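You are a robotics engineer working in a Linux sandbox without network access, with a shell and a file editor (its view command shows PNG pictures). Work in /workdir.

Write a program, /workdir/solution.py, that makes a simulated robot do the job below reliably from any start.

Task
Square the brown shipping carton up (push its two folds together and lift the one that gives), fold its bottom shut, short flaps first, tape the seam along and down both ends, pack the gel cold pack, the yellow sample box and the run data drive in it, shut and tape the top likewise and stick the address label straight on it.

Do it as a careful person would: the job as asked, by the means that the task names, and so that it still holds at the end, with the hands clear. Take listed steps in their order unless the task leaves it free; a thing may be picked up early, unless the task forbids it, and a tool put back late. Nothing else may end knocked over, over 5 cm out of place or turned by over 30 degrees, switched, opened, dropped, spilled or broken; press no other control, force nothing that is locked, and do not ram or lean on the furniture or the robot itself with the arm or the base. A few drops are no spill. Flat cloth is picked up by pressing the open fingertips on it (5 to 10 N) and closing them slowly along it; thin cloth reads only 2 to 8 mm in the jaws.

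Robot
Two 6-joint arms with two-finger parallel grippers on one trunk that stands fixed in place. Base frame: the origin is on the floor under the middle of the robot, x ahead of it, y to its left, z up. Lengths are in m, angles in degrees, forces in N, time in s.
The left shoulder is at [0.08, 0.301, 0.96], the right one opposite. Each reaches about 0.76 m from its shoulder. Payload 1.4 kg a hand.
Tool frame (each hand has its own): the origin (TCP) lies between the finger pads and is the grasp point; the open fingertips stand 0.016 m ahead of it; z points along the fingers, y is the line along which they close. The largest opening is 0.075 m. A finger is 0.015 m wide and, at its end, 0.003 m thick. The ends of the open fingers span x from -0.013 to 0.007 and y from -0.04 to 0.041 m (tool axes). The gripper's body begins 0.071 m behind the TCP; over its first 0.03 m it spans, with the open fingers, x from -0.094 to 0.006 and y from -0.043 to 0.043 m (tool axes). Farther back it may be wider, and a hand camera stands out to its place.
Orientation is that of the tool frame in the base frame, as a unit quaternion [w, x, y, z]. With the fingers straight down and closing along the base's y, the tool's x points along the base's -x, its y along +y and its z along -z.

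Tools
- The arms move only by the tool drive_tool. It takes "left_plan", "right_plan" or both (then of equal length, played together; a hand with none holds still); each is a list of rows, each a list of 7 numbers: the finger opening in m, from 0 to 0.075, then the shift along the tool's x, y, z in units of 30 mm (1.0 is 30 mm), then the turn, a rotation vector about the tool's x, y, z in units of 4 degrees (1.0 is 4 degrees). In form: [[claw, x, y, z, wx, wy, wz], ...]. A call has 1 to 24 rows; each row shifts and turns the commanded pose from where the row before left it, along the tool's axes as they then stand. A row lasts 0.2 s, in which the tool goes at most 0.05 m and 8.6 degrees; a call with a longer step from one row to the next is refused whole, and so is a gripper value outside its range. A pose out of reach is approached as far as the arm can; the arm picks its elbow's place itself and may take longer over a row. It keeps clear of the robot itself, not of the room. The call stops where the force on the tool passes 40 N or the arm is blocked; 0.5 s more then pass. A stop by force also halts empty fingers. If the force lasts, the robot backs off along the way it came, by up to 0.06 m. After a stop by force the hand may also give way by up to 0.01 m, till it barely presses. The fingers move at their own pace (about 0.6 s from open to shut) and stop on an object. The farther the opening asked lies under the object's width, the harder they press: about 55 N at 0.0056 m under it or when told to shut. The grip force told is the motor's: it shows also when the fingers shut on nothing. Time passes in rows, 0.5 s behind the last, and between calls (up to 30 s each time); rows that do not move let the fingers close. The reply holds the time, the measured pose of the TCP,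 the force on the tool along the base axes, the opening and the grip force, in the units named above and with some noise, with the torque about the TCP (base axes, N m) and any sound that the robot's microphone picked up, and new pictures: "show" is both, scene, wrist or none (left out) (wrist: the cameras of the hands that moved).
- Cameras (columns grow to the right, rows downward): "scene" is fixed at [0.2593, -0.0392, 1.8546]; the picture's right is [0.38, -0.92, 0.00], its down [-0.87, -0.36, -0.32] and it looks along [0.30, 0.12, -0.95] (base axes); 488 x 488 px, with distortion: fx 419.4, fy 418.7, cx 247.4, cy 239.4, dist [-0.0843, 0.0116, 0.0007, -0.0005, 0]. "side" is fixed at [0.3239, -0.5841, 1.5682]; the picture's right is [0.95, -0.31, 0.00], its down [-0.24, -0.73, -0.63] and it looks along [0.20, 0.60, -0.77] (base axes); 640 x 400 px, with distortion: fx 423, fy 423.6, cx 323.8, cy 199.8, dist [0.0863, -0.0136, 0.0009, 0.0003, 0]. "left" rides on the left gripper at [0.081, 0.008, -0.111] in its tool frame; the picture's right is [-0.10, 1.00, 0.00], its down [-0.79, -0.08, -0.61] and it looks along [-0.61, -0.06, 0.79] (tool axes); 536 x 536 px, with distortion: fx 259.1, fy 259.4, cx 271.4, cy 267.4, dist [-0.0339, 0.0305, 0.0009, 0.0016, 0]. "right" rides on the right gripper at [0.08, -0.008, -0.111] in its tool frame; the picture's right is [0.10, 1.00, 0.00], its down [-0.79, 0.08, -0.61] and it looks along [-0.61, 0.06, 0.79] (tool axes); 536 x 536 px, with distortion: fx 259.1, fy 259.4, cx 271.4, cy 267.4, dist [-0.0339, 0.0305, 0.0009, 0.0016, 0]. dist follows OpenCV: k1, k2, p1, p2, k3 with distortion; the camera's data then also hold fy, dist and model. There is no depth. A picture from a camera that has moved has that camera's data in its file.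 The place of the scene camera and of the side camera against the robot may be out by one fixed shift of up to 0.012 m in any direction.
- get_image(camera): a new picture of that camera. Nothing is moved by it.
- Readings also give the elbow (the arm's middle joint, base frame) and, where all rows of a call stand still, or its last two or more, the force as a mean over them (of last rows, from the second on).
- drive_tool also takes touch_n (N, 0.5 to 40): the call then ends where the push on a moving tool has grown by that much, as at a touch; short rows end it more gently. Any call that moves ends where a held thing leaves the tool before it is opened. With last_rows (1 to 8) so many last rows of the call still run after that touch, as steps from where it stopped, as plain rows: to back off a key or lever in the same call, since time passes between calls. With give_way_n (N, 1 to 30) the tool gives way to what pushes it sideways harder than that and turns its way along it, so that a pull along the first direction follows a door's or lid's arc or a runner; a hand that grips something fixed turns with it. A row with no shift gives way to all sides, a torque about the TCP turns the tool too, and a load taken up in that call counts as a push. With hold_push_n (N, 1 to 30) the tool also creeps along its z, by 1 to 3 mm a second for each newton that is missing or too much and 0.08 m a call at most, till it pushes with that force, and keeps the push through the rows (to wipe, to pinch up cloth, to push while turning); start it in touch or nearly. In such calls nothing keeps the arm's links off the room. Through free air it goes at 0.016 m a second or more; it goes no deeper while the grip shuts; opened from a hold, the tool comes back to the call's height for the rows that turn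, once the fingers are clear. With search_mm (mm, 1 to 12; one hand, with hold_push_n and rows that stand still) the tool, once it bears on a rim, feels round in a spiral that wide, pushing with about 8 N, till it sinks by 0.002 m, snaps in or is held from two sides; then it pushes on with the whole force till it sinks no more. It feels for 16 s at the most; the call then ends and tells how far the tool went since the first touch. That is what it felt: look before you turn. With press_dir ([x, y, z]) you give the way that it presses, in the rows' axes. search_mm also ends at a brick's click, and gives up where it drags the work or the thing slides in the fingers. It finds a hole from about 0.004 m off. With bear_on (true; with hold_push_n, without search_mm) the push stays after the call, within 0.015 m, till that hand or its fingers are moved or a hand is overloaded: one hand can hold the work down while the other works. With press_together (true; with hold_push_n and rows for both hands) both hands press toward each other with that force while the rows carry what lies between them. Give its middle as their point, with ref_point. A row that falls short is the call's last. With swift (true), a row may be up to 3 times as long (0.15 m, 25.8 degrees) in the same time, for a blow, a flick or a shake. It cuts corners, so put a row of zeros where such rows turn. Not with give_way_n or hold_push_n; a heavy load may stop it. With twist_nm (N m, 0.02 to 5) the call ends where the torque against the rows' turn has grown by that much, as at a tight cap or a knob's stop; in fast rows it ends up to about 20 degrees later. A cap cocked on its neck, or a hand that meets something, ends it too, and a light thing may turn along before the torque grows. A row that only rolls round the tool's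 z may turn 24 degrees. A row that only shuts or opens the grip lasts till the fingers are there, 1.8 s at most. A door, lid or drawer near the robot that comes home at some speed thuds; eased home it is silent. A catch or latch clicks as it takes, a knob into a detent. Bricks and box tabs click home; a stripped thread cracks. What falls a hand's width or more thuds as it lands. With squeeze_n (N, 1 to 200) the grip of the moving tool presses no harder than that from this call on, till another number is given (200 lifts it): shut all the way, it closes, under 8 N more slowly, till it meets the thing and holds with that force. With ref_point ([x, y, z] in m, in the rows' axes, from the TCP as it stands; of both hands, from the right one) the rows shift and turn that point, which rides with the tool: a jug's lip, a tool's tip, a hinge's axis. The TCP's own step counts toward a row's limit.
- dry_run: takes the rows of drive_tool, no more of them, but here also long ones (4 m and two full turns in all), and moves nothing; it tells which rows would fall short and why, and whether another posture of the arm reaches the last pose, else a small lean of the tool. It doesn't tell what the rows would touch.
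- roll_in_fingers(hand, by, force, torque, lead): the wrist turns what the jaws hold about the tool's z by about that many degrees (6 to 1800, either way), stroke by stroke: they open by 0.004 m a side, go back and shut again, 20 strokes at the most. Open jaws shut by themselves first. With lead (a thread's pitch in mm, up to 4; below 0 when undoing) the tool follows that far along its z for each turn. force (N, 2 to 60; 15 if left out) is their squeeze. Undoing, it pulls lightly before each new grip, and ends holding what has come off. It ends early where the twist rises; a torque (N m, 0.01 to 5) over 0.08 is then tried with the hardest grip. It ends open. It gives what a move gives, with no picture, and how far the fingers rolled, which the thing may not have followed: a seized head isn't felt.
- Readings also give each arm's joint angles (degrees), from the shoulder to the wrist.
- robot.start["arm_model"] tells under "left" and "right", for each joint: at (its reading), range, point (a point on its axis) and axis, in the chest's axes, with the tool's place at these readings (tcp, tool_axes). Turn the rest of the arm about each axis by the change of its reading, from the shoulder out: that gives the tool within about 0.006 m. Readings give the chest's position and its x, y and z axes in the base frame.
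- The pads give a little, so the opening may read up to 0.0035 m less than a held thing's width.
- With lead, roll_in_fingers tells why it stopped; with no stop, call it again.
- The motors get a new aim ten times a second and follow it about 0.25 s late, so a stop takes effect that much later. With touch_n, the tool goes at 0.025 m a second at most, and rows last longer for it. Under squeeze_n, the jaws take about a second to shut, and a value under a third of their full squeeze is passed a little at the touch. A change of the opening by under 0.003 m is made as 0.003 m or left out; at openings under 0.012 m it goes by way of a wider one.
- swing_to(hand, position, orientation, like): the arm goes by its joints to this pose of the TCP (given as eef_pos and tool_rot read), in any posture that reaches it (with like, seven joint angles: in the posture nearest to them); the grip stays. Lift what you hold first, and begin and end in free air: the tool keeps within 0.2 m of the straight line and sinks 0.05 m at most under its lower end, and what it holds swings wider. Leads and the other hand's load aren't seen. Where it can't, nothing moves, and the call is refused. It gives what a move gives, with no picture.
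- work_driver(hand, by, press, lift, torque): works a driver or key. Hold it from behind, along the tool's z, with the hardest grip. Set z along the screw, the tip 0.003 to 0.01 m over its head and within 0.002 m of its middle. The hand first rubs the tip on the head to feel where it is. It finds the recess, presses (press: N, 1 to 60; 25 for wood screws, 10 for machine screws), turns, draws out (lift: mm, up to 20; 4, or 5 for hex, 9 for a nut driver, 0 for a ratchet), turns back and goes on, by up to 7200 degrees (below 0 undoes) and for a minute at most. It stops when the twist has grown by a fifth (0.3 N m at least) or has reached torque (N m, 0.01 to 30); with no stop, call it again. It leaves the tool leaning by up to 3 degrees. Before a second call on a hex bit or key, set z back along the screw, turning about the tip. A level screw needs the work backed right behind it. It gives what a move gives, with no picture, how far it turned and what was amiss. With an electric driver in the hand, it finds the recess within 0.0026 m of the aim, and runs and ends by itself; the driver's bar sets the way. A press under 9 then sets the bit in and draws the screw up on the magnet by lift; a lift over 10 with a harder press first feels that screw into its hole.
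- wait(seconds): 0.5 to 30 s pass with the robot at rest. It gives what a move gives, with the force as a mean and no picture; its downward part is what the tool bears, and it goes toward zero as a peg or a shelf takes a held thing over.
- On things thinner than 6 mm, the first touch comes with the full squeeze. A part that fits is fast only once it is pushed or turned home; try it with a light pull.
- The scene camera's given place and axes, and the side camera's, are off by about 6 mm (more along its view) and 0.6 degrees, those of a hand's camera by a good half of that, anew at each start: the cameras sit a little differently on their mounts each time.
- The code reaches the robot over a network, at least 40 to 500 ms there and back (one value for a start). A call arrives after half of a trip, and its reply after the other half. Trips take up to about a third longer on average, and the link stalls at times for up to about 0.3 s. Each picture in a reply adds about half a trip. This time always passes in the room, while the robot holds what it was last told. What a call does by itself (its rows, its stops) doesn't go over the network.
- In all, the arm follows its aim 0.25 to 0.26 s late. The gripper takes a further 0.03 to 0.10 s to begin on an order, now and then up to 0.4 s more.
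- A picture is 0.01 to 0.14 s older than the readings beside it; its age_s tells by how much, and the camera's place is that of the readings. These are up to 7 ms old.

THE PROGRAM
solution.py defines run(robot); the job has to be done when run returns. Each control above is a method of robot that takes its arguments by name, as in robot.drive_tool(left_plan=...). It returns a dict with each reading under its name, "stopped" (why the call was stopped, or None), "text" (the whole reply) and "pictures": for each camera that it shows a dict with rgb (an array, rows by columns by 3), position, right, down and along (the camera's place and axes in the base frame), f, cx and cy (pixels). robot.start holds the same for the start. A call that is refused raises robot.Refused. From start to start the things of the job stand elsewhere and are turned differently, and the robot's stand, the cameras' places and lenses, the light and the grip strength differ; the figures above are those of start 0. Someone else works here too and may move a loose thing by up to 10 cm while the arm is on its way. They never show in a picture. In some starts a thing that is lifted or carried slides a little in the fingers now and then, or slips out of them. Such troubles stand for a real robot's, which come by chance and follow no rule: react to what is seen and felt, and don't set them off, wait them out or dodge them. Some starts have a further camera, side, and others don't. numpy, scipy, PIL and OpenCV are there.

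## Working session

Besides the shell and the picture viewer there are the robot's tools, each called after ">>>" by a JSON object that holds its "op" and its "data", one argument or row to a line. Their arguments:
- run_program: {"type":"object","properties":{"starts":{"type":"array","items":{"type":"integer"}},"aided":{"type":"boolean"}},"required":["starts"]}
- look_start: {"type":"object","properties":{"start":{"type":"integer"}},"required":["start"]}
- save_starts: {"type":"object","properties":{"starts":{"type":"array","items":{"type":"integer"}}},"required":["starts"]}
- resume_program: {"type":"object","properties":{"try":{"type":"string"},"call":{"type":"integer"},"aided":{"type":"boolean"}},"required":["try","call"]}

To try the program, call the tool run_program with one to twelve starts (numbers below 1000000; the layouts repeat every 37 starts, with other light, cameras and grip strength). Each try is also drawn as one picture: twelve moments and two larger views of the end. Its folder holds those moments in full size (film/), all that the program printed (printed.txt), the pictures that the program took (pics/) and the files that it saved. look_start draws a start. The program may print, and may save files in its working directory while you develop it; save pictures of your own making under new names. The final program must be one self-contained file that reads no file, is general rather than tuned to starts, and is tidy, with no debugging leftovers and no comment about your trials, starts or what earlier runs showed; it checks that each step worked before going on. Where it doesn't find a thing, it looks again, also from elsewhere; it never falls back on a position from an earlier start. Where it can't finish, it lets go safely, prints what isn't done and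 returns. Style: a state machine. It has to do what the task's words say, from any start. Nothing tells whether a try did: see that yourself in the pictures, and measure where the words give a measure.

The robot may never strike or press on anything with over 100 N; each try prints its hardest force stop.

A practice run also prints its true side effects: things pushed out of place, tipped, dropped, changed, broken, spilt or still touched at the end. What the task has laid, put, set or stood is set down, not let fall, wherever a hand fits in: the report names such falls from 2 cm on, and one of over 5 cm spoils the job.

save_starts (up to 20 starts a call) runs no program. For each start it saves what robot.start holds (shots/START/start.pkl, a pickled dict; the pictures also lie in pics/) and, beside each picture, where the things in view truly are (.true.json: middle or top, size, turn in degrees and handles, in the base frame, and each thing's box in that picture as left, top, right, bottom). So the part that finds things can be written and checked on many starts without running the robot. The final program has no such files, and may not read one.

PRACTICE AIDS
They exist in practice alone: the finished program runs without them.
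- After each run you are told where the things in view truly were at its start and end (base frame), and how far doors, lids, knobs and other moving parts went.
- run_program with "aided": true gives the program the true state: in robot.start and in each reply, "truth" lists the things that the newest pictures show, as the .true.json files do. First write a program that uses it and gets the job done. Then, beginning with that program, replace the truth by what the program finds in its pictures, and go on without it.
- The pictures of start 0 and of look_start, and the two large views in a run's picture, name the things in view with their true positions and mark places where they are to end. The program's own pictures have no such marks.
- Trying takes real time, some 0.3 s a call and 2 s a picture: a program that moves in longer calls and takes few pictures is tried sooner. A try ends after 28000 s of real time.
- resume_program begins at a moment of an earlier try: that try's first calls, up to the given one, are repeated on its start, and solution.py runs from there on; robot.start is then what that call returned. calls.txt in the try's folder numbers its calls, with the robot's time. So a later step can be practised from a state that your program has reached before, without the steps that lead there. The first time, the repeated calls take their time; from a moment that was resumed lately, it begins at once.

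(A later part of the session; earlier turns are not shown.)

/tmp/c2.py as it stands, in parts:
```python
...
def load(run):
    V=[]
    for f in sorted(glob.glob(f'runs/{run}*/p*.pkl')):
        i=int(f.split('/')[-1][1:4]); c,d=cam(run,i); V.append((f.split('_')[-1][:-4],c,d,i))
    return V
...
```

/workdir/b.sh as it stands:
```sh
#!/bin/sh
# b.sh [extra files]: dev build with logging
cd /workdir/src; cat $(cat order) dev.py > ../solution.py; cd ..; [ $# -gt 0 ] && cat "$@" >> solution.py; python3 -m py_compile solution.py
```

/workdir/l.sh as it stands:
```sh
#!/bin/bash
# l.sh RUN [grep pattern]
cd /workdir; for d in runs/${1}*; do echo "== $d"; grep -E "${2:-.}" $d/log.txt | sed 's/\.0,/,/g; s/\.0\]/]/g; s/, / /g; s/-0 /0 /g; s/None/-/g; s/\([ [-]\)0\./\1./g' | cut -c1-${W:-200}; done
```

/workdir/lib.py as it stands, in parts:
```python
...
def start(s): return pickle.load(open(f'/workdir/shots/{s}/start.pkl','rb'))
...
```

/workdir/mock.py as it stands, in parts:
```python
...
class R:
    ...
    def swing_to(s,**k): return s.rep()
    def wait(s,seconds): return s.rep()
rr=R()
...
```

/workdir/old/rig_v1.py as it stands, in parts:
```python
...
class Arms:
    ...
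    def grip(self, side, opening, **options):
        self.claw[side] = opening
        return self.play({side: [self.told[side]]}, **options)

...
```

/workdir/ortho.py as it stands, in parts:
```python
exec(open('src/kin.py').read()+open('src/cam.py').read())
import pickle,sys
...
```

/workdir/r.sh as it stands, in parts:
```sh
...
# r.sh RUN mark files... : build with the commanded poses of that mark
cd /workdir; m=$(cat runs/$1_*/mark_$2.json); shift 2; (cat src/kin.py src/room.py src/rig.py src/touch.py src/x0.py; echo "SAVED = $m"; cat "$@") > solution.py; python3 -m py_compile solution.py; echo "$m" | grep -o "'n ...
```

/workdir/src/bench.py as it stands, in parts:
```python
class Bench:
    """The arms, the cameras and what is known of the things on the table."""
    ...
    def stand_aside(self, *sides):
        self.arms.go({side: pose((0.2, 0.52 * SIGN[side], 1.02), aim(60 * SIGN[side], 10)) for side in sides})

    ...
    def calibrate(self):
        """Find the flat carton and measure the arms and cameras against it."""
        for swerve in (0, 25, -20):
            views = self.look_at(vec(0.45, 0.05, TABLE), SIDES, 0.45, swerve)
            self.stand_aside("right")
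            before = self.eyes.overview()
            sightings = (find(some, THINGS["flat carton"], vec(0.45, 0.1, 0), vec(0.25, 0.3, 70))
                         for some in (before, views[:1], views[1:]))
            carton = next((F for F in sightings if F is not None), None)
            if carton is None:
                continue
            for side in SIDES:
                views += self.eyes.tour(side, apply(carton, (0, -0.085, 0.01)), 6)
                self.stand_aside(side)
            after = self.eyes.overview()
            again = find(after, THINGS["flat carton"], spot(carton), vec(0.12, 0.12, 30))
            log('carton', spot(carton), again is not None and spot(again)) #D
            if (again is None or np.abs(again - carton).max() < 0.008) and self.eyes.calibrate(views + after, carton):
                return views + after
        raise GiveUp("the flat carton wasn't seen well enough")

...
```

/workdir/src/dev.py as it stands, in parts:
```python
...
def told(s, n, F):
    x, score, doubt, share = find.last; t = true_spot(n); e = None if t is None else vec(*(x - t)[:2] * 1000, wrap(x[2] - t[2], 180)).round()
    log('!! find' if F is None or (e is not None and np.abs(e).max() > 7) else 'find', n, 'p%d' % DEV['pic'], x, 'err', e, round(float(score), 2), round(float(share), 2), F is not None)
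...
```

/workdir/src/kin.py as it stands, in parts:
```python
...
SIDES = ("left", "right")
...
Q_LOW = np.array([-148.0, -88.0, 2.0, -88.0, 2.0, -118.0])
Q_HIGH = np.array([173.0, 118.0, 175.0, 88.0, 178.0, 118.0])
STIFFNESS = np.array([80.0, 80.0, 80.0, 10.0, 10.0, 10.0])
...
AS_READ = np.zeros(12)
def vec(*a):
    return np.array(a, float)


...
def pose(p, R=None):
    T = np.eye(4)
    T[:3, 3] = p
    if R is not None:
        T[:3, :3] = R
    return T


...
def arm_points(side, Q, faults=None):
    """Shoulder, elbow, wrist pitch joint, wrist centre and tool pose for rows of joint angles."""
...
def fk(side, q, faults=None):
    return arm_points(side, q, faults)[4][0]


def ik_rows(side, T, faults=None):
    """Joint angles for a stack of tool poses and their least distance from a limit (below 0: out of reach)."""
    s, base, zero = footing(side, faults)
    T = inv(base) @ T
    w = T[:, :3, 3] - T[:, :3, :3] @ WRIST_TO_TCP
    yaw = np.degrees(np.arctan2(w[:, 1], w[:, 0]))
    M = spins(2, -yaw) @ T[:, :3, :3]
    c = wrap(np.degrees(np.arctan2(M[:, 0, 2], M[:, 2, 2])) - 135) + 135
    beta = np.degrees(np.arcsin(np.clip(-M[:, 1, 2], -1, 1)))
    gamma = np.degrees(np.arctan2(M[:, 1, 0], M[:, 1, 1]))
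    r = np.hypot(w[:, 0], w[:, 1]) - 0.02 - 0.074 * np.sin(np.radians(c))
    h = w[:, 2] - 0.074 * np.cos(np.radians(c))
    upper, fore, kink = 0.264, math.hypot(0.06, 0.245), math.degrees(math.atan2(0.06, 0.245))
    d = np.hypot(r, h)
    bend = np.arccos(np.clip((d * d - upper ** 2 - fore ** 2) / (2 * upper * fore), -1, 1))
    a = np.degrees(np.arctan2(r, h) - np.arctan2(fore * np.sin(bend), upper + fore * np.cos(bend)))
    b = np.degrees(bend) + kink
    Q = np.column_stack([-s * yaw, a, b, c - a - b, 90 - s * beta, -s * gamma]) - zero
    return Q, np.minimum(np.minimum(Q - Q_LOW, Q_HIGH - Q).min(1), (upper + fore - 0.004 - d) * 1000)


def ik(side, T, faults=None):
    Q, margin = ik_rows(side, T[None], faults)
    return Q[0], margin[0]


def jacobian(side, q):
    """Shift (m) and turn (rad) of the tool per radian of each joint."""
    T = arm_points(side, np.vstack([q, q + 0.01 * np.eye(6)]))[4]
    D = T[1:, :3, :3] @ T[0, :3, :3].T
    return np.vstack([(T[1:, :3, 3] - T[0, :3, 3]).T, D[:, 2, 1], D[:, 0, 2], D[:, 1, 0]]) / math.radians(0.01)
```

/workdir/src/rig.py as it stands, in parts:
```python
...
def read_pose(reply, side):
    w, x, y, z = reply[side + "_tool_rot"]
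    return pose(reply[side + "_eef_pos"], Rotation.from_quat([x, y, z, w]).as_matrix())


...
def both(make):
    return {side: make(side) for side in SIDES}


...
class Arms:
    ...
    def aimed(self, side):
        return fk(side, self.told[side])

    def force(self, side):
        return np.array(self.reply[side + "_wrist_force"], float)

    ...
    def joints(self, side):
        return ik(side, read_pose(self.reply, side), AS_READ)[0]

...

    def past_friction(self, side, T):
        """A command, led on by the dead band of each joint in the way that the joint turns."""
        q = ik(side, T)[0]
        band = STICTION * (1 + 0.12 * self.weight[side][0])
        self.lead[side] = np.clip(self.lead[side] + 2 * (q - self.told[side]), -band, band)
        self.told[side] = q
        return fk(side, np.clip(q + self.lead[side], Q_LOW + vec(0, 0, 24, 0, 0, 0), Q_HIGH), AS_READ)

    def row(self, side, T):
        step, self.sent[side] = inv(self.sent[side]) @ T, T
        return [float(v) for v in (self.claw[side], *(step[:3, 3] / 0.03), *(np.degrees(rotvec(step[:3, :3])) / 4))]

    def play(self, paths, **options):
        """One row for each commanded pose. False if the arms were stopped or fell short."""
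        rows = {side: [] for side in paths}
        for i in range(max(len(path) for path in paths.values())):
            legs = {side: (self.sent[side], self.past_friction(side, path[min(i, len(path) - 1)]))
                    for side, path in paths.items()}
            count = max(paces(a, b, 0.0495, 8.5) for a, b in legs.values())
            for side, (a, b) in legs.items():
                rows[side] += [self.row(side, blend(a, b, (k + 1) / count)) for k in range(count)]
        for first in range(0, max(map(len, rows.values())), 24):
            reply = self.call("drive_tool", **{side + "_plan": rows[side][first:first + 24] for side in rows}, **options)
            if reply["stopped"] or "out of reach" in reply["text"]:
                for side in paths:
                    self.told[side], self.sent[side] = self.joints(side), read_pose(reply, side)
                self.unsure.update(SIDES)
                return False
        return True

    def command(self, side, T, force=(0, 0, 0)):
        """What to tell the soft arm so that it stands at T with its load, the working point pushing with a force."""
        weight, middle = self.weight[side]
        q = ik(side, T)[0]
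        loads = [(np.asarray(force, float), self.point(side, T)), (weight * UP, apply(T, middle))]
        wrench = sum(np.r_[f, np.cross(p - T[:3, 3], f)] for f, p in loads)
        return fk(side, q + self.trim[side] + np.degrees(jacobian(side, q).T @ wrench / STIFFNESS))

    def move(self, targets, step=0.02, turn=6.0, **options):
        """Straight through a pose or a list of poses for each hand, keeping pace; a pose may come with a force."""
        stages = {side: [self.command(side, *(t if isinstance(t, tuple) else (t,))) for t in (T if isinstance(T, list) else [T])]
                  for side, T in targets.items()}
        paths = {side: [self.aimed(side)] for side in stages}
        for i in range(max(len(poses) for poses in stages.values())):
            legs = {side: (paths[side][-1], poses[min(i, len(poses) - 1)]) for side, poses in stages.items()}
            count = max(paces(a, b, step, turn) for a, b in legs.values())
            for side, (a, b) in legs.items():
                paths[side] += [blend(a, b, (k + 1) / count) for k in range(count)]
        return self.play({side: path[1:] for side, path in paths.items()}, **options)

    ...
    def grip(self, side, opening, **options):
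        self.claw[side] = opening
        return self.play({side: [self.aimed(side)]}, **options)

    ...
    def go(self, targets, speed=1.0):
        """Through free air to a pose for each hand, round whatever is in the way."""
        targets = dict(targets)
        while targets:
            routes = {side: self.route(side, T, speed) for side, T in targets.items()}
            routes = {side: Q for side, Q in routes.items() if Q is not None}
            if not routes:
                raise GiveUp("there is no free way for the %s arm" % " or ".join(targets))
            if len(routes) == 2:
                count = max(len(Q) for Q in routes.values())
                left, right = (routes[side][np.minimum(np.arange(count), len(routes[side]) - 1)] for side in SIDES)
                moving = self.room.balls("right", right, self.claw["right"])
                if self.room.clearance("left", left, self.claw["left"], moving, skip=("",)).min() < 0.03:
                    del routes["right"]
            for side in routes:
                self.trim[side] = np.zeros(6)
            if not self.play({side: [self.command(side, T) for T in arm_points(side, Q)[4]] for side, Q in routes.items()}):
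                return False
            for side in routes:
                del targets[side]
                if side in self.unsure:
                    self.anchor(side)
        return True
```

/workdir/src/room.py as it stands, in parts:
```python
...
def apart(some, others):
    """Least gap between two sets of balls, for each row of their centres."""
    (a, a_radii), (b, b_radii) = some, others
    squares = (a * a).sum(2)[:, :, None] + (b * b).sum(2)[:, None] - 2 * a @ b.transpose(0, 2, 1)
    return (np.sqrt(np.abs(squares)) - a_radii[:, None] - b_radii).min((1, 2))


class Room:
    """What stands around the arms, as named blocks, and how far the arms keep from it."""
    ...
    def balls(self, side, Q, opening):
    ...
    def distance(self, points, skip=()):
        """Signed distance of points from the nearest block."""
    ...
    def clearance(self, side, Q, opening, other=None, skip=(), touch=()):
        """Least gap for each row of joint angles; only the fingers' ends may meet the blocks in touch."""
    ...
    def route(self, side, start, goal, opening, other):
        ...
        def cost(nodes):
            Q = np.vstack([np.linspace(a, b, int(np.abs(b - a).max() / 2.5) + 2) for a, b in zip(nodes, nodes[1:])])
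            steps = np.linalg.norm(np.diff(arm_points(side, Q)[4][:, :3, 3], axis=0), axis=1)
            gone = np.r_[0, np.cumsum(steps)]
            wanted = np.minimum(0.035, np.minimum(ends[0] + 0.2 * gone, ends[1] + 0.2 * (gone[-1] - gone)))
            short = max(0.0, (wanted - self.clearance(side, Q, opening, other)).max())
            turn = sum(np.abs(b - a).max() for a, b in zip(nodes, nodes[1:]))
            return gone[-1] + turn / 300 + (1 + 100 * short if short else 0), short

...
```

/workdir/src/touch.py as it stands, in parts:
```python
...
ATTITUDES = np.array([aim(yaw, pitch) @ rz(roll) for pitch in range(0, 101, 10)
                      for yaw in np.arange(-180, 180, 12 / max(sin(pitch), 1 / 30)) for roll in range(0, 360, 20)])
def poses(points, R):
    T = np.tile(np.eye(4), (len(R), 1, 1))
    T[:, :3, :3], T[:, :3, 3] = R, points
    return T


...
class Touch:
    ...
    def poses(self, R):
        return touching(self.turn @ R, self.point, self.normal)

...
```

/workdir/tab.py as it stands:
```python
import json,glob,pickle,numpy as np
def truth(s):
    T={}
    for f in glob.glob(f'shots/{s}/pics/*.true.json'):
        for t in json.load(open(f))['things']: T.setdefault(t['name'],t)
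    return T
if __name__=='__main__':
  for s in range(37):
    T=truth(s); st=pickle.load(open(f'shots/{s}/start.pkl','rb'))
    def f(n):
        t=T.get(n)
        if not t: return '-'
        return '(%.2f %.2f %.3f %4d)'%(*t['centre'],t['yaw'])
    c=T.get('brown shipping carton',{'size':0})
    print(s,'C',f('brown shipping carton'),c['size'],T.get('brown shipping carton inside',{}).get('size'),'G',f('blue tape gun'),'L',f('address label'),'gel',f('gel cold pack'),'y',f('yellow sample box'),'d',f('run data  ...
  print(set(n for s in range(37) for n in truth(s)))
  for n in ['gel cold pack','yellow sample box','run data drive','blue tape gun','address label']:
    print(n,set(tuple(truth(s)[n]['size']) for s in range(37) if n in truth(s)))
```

```bash
cd /workdir
head -c 900 runs/049_start22/calls.txt; python - <<'EOF'
exec(open('/workdir/lib.py').read())
print([j['range'] for j in start(0)['arm_model']['left']['joints']] if 'joints' in start(0)['arm_model']['left'] else start(0)['arm_model']['left'].keys())
room=Room()
for s,n in ((22,16),(22,18),(20,43),(0,77),(33,77),(33,92),(8,2),(8,45)):
    for f in sorted(glob.glob(f'runs/049_start{s}/p[0-9]*.pkl')):
        d=pickle.load(open(f,'rb'))
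        if d['n']>n: break
    q=both(lambda k:np.delete(d['r'][k+'_joint angles'],2)); a,b=(room.balls(k,q[k],.075) for k in SIDES)
    G=np.linalg.norm(a[0][0][:,None]-b[0][0],axis=2)-a[1][:,None]-b[1]; print(s,n,q['left'],q['right'],G.min().round(3),np.unravel_index(G.argmin(),G.shape),ik('left',read_pose(d['r'],'left'))[0].round())
EOF
```

```text
1 2.4 s drive_tool
2 2.9 s get_image
3 3.7 s get_image
4 8.1 s drive_tool
5 8.6 s get_image
6 9.4 s get_image
7 14.8 s drive_tool
8 15.3 s get_image
9 18.0 s drive_tool
10 18.5 s get_image
11 22.6 s drive_tool
12 23.1 s get_image
13 29.1 s drive_tool
14 29.6 s get_image
15 35.8 s drive_tool
16 37.2 s drive_tool
17 37.8 s get_image
18 39.3 s drive_tool
19 39.7 s get_image
20 41.2 s drive_tool
21 45.9 s drive_tool
22 47.0 s swing_to
23 47.5 s get_image
24 50.6 s drive_tool
25 51.1 s get_image
26 53.8 s drive_tool
27 54.3 s get_image
28 60.5 s drive_tool
29 62.4 s drive_tool
30 62.9 s get_image
31 65.8 s drive_tool
32 66.2 s get_image
33 68.9 s drive_tool
34 69.4 s get_image
35 75.5 s drive_tool
36 77.5 s drive_tool
37 78.0 s get_image
38 78.7 s get_image
39 81.5 s drive_tool
40 82.0 s get_image
41 82.8 s get_image
42 84.5 s drive_tool
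43 85.0 s get_image
44 85.8 s get_image
45 87.7 s drivedict_keys(['at', 'range', 'point', 'axis', 'slides', 'tcp', 'tool_axes'])
22 16 [ 98.9 -52.6  87.3  83.1 160.5 -66.1] [-57.8  -1.6  96.2  75.6  90.5   2.3] 0.493 (np.int64(24), np.int64(24)) [-81. -26.  91. 177.  20. 114.]
22 18 [ 97.2 -53.4  87.5  83.8 159.2 -69.3] [-57.8  -1.6  96.2  75.6  90.5   2.3] 0.493 (np.int64(24), np.int64(24)) [-83. -25.  91. 176.  21. 111.]
20 43 [ 33.2  31.4  60.3  64.7 109.4  -2.9] [ 33.8 -27.4  50.5  85.5  71.3  -0.5] 0.304 (np.int64(16), np.int64(1)) [ 33.  31.  60.  65. 109.  -3.]
0 77 [ 39.4  -8.3  81.9  72.8 105.8  -6.7] [51.4 16.  72.4 71.8 97.3  4.2] 0.043 (np.int64(7), np.int64(10)) [ 39.  -8.  82.  73. 106.  -7.]
33 77 [ 45.1   4.6  92.4  69.1 109.4  -1.1] [ 79.8  24.8  78.3  78.8 134.   -6.6] 0.019 (np.int64(9), np.int64(7)) [ 45.   5.  92.  69. 109.  -1.]
33 92 [ 82.7 -65.7 117.4  19.4 123.8  -7.1] [-57.5  -1.2  96.9  74.7  90.6   3. ] 0.404 (np.int64(1), np.int64(17)) [ 82. -66. 117.  20. 123.  -7.]
8 2 [ 46.3   3.8  92.2  69.2 102.9   0.1] [41.  10.8 86.3 66.  95.2 -4.8] 0.036 (np.int64(11), np.int64(10)) [ 46.   4.  92.  69. 103.   0.]
8 45 [ 37.7  -3.8  78.3  75.4 104.1  -3.1] [48.8 18.  70.6 76.1 92.  -3.4] 0.045 (np.int64(7), np.int64(10)) [ 38.  -4.  78.  75. 104.  -3.]
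```

```bash
cd /workdir && python - <<'EOF'
s=open('src/kin.py').read()
s=s.replace('''    return Q, np.minimum(np.minimum(Q - Q_LOW, Q_HIGH - Q).min(1), (upper + fore - 0.004 - d) * 1000)''',
'''    reach = np.minimum((upper + fore - 0.004 - d) * 1000, (np.hypot(w[:, 0], w[:, 1]) - 0.06) * 400)
    return Q, np.minimum(np.minimum(Q - Q_LOW, Q_HIGH - Q).min(1), reach)''')
open('src/kin.py','w').write(s)
s=open('src/room.py').read()
s=s.replace('''            steps = np.linalg.norm(np.diff(arm_points(side, Q)[4][:, :3, 3], axis=0), axis=1)
            gone = np.r_[0, np.cumsum(steps)]
''','''            gone = np.r_[0, np.cumsum(np.linalg.norm(np.diff(arm_points(side, Q)[4][:, :3, 3], axis=0), axis=1))]
            outreach = arm_points(side, Q * vec(0, 1, 1, 1, 1, 1), AS_READ)[3][:, 0] - 0.06
''')
s=s.replace('''            short = max(0.0, (wanted - self.clearance(side, Q, opening, other)).max())
''','''            short = max(0.0, (wanted - self.clearance(side, Q, opening, other)).max(),
                        min(0.06, outreach[0]) - outreach.min() - 0.005)
''')
open('src/room.py','w').write(s)
s=open('src/rig.py').read()
s=s.replace("return ik(side, read_pose(self.reply, side), AS_READ)[0]",'return np.delete(self.reply[side + "_joint angles"], 2)')
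s=s.replace('''    def past_friction(self, side, T):''','''    def past_friction(self, side, q):''').replace('''        q = ik(side, T)[0]
        band''','''        band''')
s=s.replace('"""One row for each commanded pose.','"""One row for each set of joint angles.')
s=s.replace('''    def command(self, side, T, force=(0, 0, 0)):
        """What to tell the soft arm so that it stands at T with its load, the working point pushing with a force."""
        weight, middle = self.weight[side]
        q = ik(side, T)[0]
''','''    def braced(self, side, q, force=(0, 0, 0)):
        """What to tell the soft joints so that they stand at q with their load, the working point pushing with a force."""
        (weight, middle), T = self.weight[side], fk(side, q)
''')
s=s.replace('''        return fk(side, q + self.trim[side] + np.degrees(jacobian(side, q).T @ wrench / STIFFNESS))
''','''        return q + self.trim[side] + np.degrees(jacobian(side, q).T @ wrench / STIFFNESS)

    def command(self, side, T, force=(0, 0, 0)):
        return fk(side, self.braced(side, ik(side, T)[0], force))
''')
s=s.replace("self.play({side: path[1:] for side, path in paths.items()}, **options)","self.play({side: ik_rows(side, np.array(path[1:]))[0] for side, path in paths.items()}, **options)")
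s=s.replace("{side: [self.aimed(side)]}, **options","{side: [self.told[side]]}, **options")
s=s.replace("        targets = dict(targets)\n","        targets, stops = dict(targets), 0\n")
s=s.replace('''            if not self.play({side: [self.command(side, T) for T in arm_points(side, Q)[4]] for side, Q in routes.items()}):
                return False
''','''            if not self.play({side: [self.braced(side, q) for q in Q] for side, Q in routes.items()}):
                stops, speed = stops + 1, speed * 0.6
                if stops == 3:
                    return False
                continue
''')
s=s.replace('''moving, skip=("",)).min() < 0.03:''','''moving, skip=("",)).min() < 0.03 or stops:''')
s=s.replace('''del routes["right"]''','''del routes[SIDES[stops - 1]]''')
open('src/rig.py','w').write(s)
s=open('src/bench.py').read()
s=s.replace('self.stand_aside("right")','self.stand_aside(*SIDES)').replace("np.abs(again - carton).max() < 0.008","np.abs(again - carton)[:2, 3].max() < 0.006")
open('src/bench.py','w').write(s)
EOF
cat > /tmp/e.py <<'EOF'
def run(robot):
    DEV['job'] = b = Bench(robot); a = b.arms; b.stand_aside(*SIDES); rnd = np.random.default_rng(3); room = Room(); out = []; q0 = dict(a.told); sent = dict(a.sent)
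    def draw(k, lo, hi):
        T = poses(rnd.uniform(lo, hi, (len(ATTITUDES), 3)), ATTITUDES); Q, m = ik_rows(k, T); Q = Q[m > 5]; return Q[rnd.integers(len(Q))]
    while len(out) < 500:
        mode = len(out) % 5; op = rnd.choice([0.0, 0.075])
        q = both(lambda k: draw(k, (0.25, -0.1, 0.8), (0.55, 0.25, 1.1)))
        if mode == 3: q['right'] = draw('right', (0.15, 0.1, 0.95), (0.35, 0.25, 1.12))
        if mode == 4: q = dict(left=draw('left', (0.12, 0, 0.76), (0.33, 0.45, 1.0)), right=q0['right'])
        t = np.linspace(0, 1, 300); Q = both(lambda k: q0[k] + t[:, None] * (q[k] - q0[k]))
        own = np.minimum(*[room.clearance(k, Q[k], op) for k in SIDES]); g = own if mode == 4 else apart(*[room.balls(k, Q[k], op) for k in SIDES])
        if g.min() > -0.01: continue
        j = np.argmax(g < -0.01); i = np.argmax(g < (0.045 if mode == 4 else 0.075))
        if i < 10 or j - i > 60 or (mode != 4 and own[:j].min() < 0.03) or min(ik_rows(k, arm_points(k, Q[k][:j])[4])[1].min() for k in SIDES) < 0: continue
        tt = np.r_[np.linspace(0, t[i], 7)[1:-1], np.linspace(t[i], t[j], 19)]; Q = both(lambda k: q0[k] + tt[:, None] * (q[k] - q0[k])); a.sent = dict(sent); a.claw = both(lambda k: float(op))
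        try: r = robot.dry_run(**{k + '_plan': [a.row(k, fk(k, x)) for x in Q[k]] for k in SIDES})['text']
        except robot.Refused as e: r = 'refused ' + str(e)
        out.append((mode, op, Q, r))
    pickle.dump(out, open('dry.pkl', 'wb'))
EOF
./b.sh /tmp/e.py; sed -i 's/    def wait(s,seconds)/    def dry_run(s,**k): return s.rep()\n    def wait(s,seconds)/' mock.py; export OMP_NUM_THREADS=1; time python mock.py 3 v
```

```text
sim time 4
ok
real	0m24.050s
user	0m22.771s
sys	0m0.964s
```

>>> {"op": "run_program", "data": {
  "starts": [3],
  "aided": true
}}

```text
start 3: the program ran to its end; ended at 186 s after 501 calls; force stops 0; side effects: none; picture: runs/050_start3/film.png
truly, at the start (base frame, m): brown shipping carton middle [0.489, 0.168, 0.742], turned -91.0 degrees; gel cold pack middle [0.426, 0.609, 0.757], turned -134.0 degrees; brown shipping carton inside top [0.444, 0.168, 0.828], turned -91.0 degrees; yellow sample box middle [0.485, 0.538, 0.765], turned -137.0 degrees; run data drive middle [0.544, 0.467, 0.754], turned -141.0 degrees; address label middle [0.391, -0.358, 0.821], turned -88.0 degrees; brown shipping carton back bottom flap middle [0.392, -0.001, 0.752], turned to 0.0 degrees (shut 90.0, open 0.0); brown shipping carton right bottom flap middle [0.396, -0.036, 0.745], turned to -0.0 degrees (shut 90.0, open 0.0); brown shipping carton front bottom flap middle [0.395, 0.169, 0.742], turned to 0.0 degrees (shut 90.0, open 0.0); brown shipping carton back wall middle [0.486, -0.002, 0.752], turned to 178.0 degrees (shut 90.0, open 0.0); brown shipping carton left bottom flap middle [0.399, 0.204, 0.749], turned to 0.0 degrees (shut 90.0, open 0.0); blue tape gun middle [0.43, -0.203, 0.774], turned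 12.0 degrees; brown shipping carton left wall middle [0.489, 0.203, 0.749], turned to 2.0 degrees (shut 90.0, open 0.0); brown shipping carton back top flap middle [0.58, -0.004, 0.752], turned to 0.0 degrees (shut 90.0, open 0.0); outgoing goods board middle [0.485, 0.538, 0.742], turned -140.0 degrees; brown shipping carton front top flap middle [0.583, 0.166, 0.742], turned to 0.0 degrees (shut 90.0, open 0.0)
truly, at the end (base frame, m): brown shipping carton middle [0.489, 0.168, 0.742], turned -91.0 degrees; gel cold pack middle [0.426, 0.609, 0.757], turned -134.0 degrees; brown shipping carton inside top [0.444, 0.168, 0.828], turned -91.0 degrees; yellow sample box middle [0.485, 0.538, 0.765], turned -137.0 degrees; run data drive middle [0.544, 0.467, 0.754], turned -141.0 degrees; address label middle [0.391, -0.358, 0.821], turned -88.0 degrees; label feeder middle [0.417, -0.357, 0.782], turned -88.0 degrees; outgoing goods board middle [0.485, 0.538, 0.742], turned -140.0 degrees; brown shipping carton left bottom flap middle [0.399, 0.204, 0.749], turned to 0.0 degrees (shut 90.0, open 0.0); packing tool board middle [0.443, -0.281, 0.742], turned -88.0 degrees
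truly, parts that move: brown shipping carton back bottom flap turns from 90 (shut) to 0 (open) degrees: 0 at the start, 0 to 0 on the way, 0 at the end; brown shipping carton right bottom flap turns from 90 (shut) to 0 (open) degrees: -0 at the start, -0 to -0 on the way, -0 at the end; brown shipping carton front bottom flap turns from 90 (shut) to 0 (open) degrees: 0 at the start, 0 to 0 on the way, 0 at the end; brown shipping carton back wall turns from 90 (shut) to 0 (open) degrees: 178 at the start, 178 to 178 on the way, 178 at the end; brown shipping carton left bottom flap turns from 90 (shut) to 0 (open) degrees: 0 at the start, 0 to 0 on the way, 0 at the end; brown shipping carton left wall turns from 90 (shut) to 0 (open) degrees: 2 at the start, 2 to 2 on the way, 2 at the end; brown shipping carton back top flap turns from 90 (shut) to 0 (open) degrees: 0 at the start, 0 to 0 on the way, 0 at the end; brown shipping carton front top flap turns from 90 (shut) to 0 (open) degrees: 0 at the start, 0 to 0 on the way, 0 at the end
```

```bash
cd /workdir; python - <<'EOF'
import pickle
D=pickle.load(open('runs/050_start3/dry.pkl','rb'))
for d in D[:7]: print(d[0],repr(d[3][:330]))
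EOF
```

```text
0 'every row is in reach'
1 'left hand would fall short: row 17 (row 17: the arm would meet the other arm; short by 0.003 m and 0.0 degrees; another posture of the arm reaches the last pose)'
2 'every row is in reach'
3 'every row is in reach'
4 "left hand would fall short: row 12, 13, 14, 15, 16, 17, 18, 19, 20, 21, 22, 23, 24 (row 12: the arm would meet the robot's body; short by 0.006 m and 2.0 degrees; no clear posture reaches the last pose from here; it does with the tool turned by [-3.0, 29.0, -6.0] degrees about the base axes)"
0 'right hand would fall short: row 15, 16, 17, 18, 19, 20, 21, 22, 23, 24 (row 15: the arm would meet the other arm; short by 0.005 m and 1.0 degrees; another posture of the arm reaches the last pose)'
1 'every row is in reach'
```

```bash
cd /workdir && cat > /tmp/d1.py <<'EOF'
exec(open('/workdir/lib.py').read())
import re
from collections import defaultdict,Counter
D=pickle.load(open('runs/050_start3/dry.pkl','rb')); room=Room()
N=['tip']*2+['fin']*2+['fb']*4+['body']*4+['motor','cam','brk','wrist','pitch','elbow','fore','fore','fore','up','up','up','sh']
S=defaultdict(list); print(Counter(m for d in D for m in re.findall(r'\(row \d+: ([^;]*)',d[3])))
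for mode,op,Q,r in D:
    m=[int(x) for x in re.findall(r'\(row (\d+): the arm would meet the '+('robot' if mode==4 else 'other'),r)]; i=min(m)-1 if m else 23
    if not m and 'every' not in r: continue
    a,b=(room.balls(k,Q[k][i],op) for k in SIDES)
    if mode==4:
        g=room.distance(a[0][0])[:-1]-a[1][:-1]; G=np.linalg.norm(a[0][0][:-10,None]-a[0][0][-3:],axis=2)-a[1][:-10,None]-a[1][-3:]; u,v=np.unravel_index(G.argmin(),G.shape)
        key,val=(('stand',N[g.argmin()]),g.min()) if g.min()<G.min() else (('own',N[u],N[v-3]),G.min())
    else:
        G=np.linalg.norm(a[0][0][:,None]-b[0][0],axis=2)-a[1][:,None]-b[1]; u,v=np.unravel_index(G.argmin(),G.shape); key,val=tuple(sorted((N[u],N[v]))),G.min()
    S[key].append(val if m else -.02)
for k,v in sorted(S.items()):
    if len(v)>3: print(k,len(v),(np.percentile(v,[10,50,90,100])*1000).round())
EOF
python /tmp/d1.py
```

```text
Counter({'the arm would meet the other arm': 108, "the arm would meet the robot's body": 65})
('body', 'body') 29 [-20. -20.  21.  32.]
('body', 'cam') 22 [-20. -20.  -5.  25.]
('body', 'fb') 26 [-20. -20. -20.  22.]
('body', 'fin') 11 [-20. -20. -20. -20.]
('body', 'fore') 14 [-20. -20.  11.  31.]
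('body', 'motor') 4 [-20. -20. -20. -20.]
('body', 'pitch') 19 [-20. -20.  38.  59.]
('body', 'tip') 26 [-20. -20.  16.  33.]
('body', 'wrist') 39 [-20. -20.  33.  56.]
('brk', 'tip') 4 [-20. -13.  13.  21.]
('cam', 'fb') 14 [-20. -20. -20. -20.]
('cam', 'fin') 8 [-20. -20. -20. -20.]
('cam', 'motor') 4 [-20. -20.  -7.  -2.]
('cam', 'pitch') 6 [-20. -20.  -7.   5.]
('cam', 'tip') 4 [-20. -20. -20. -20.]
('cam', 'wrist') 12 [-20. -20.  -3.  48.]
('fb', 'fb') 8 [-20. -20. -17. -12.]
('fb', 'fin') 12 [-20. -20.  24.  35.]
('fb', 'pitch') 8 [-20. -20.  -2.  39.]
('fb', 'tip') 13 [-20. -20. -20. -20.]
('fb', 'wrist') 13 [-20. -20.  15.  21.]
('fin', 'fore') 4 [-20. -20.  31.  53.]
('fin', 'pitch') 10 [-20. -20.  12.  27.]
('fin', 'tip') 4 [-20. -20. -20. -20.]
('fin', 'wrist') 5 [-20. -20. -20. -20.]
('motor', 'tip') 4 [-20. -20. -20. -20.]
('pitch', 'tip') 9 [-20.   7.  30.  32.]
('pitch', 'wrist') 14 [-20. -20.   6.  13.]
('stand', 'body') 23 [-18.  23.  37.  43.]
('stand', 'cam') 29 [-20. -20.  15.  21.]
('stand', 'fb') 5 [-3.  7. 20. 23.]
('stand', 'fin') 4 [-9. 19. 24. 25.]
('stand', 'tip') 22 [-20.  12.  41.  44.]
('stand', 'wrist') 16 [-14.  -1.   6.   8.]
('tip', 'wrist') 19 [-20. -20.  11.  30.]
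('wrist', 'wrist') 9 [-20. -20.  36.  37.]
```

```bash
cd /workdir && cat > /tmp/d2.py <<'EOF'
exec(open('/workdir/lib.py').read())
import re
from collections import defaultdict
D=pickle.load(open('runs/050_start3/dry.pkl','rb')); room=Room()
def pts(k,q):
    sh,el,pi,wr,T=[p[0] for p in arm_points(k,q)]; P=[sh,el,pi,wr,T[:3,3]]
    return np.vstack([np.linspace(a,b,11)[:-1] for a,b in zip(P,P[1:])]+[P[-1]])
rows=[]; free=[]
for mode,op,Q,r in D:
    m=[(int(x),k) for k,x in re.findall(r'(left|right) hand would[^(]*\(row (\d+): the arm would meet the '+('robot' if mode==4 else 'other'),r)]; i=min(m)[0]-1 if m else 23
    a,b=(pts(k,Q[k][i]) for k in SIDES)
    if mode==4:
        if m and i>5: rows.append((9,a[40].round(3).tolist(),a[30].round(3).tolist(),op))
        continue
    G=np.linalg.norm(a[:,None]-b,axis=2); u,v=np.unravel_index(G.argmin(),G.shape)
    if m: rows.append((0,*(map(int,(u,v) if min(m)[1]=='left' else (v,u))),round(G.min()*1000),int(op>0),len(m),i))
    else: free.append((round(G.min()*1000),int(u),int(v)))
print(' '.join('%d-%d:%d/%d'%r[1:5] for r in sorted(x for x in rows if x[0]==0))); print(sorted(free)[:25], np.percentile([f[0] for f in free],[10,25,50]))
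print([r[-1] for r in rows if r[0]==0])
EOF
python /tmp/d2.py
```

```text
6-34:120/1 14-35:115/0 16-28:117/1 17-29:130/1 17-30:107/1 17-40:65/0 18-30:140/0 19-40:66/0 20-25:134/1 20-30:131/1 20-40:89/0 21-40:86/1 23-40:74/1 23-40:86/0 25-13:114/0 25-40:95/0 26-20:90/1 26-30:135/0 26-40:92/1 27-20:166/1 27-40:76/0 29-34:211/1 29-40:87/0 30-20:87/0 30-21:143/1 30-24:147/0 30-28:89/1 30-29:131/1 30-29:135/1 30-30:121/1 30-30:122/0 30-30:123/0 30-30:128/0 30-30:128/1 30-30:128/1 30-32:123/1 30-32:125/1 30-34:165/0 30-35:92/1 30-35:131/1 30-38:94/0 30-39:104/1 30-40:64/1 30-40:73/1 30-40:75/1 30-40:79/0 30-40:105/0 31-20:99/0 31-40:81/0 32-20:81/1 32-20:143/0 32-39:96/1 32-40:88/0 32-40:90/1 33-40:91/0 33-40:96/1 33-40:116/0 34-14:102/1 34-30:125/1 34-40:55/0 34-40:55/1 34-40:96/0 35-20:91/1 35-36:133/1 35-39:120/0 36-30:120/1 36-40:79/0 37-36:91/0 38-21:96/1 38-40:136/1 39-16:134/1 39-18:81/1 39-34:95/0 40-14:102/0 40-15:98/1 40-21:87/0 40-26:135/1 40-30:55/0 40-30:59/1 40-30:100/0 40-31:88/0 40-32:69/1 40-32:86/0 40-32:100/0 40-34:96/0 40-34:134/1 40-35:68/0 40-35:74/0 40-35:133/1 40-37:95/1 40-37:116/1 40-40:85/1
[(12, 37, 40), (15, 40, 36), (18, 40, 37), (21, 40, 33), (21, 40, 40), (22, 40, 40), (24, 37, 40), (24, 38, 40), (28, 33, 40), (30, 38, 40), (30, 39, 40), (31, 39, 37), (32, 37, 40), (33, 40, 40), (33, 40, 40), (34, 40, 36), (35, 40, 24), (35, 40, 27), (35, 40, 36), (35, 40, 40), (37, 39, 36), (38, 39, 39), (39, 19, 40), (39, 37, 37), (40, 40, 30)] [43.  61.  76.5]
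[16, 14, 12, 22, 10, 21, 14, 12, 17, 8, 13, 21, 14, 12, 10, 20, 9, 10, 9, 19, 17, 8, 14, 12, 23, 16, 20, 13, 12, 13, 18, 17, 12, 16, 19, 22, 20, 16, 8, 10, 11, 17, 12, 17, 14, 22, 20, 20, 19, 18, 18, 12, 19, 19, 8, 12, 16, 18, 15, 14, 21, 20, 14, 15, 20, 13, 21, 13, 23, 17, 17, 23, 15, 12, 16, 8, 20, 17, 21, 21, 22, 16, 19, 13, 12, 22, 16, 20, 16, 10, 22, 15]
```

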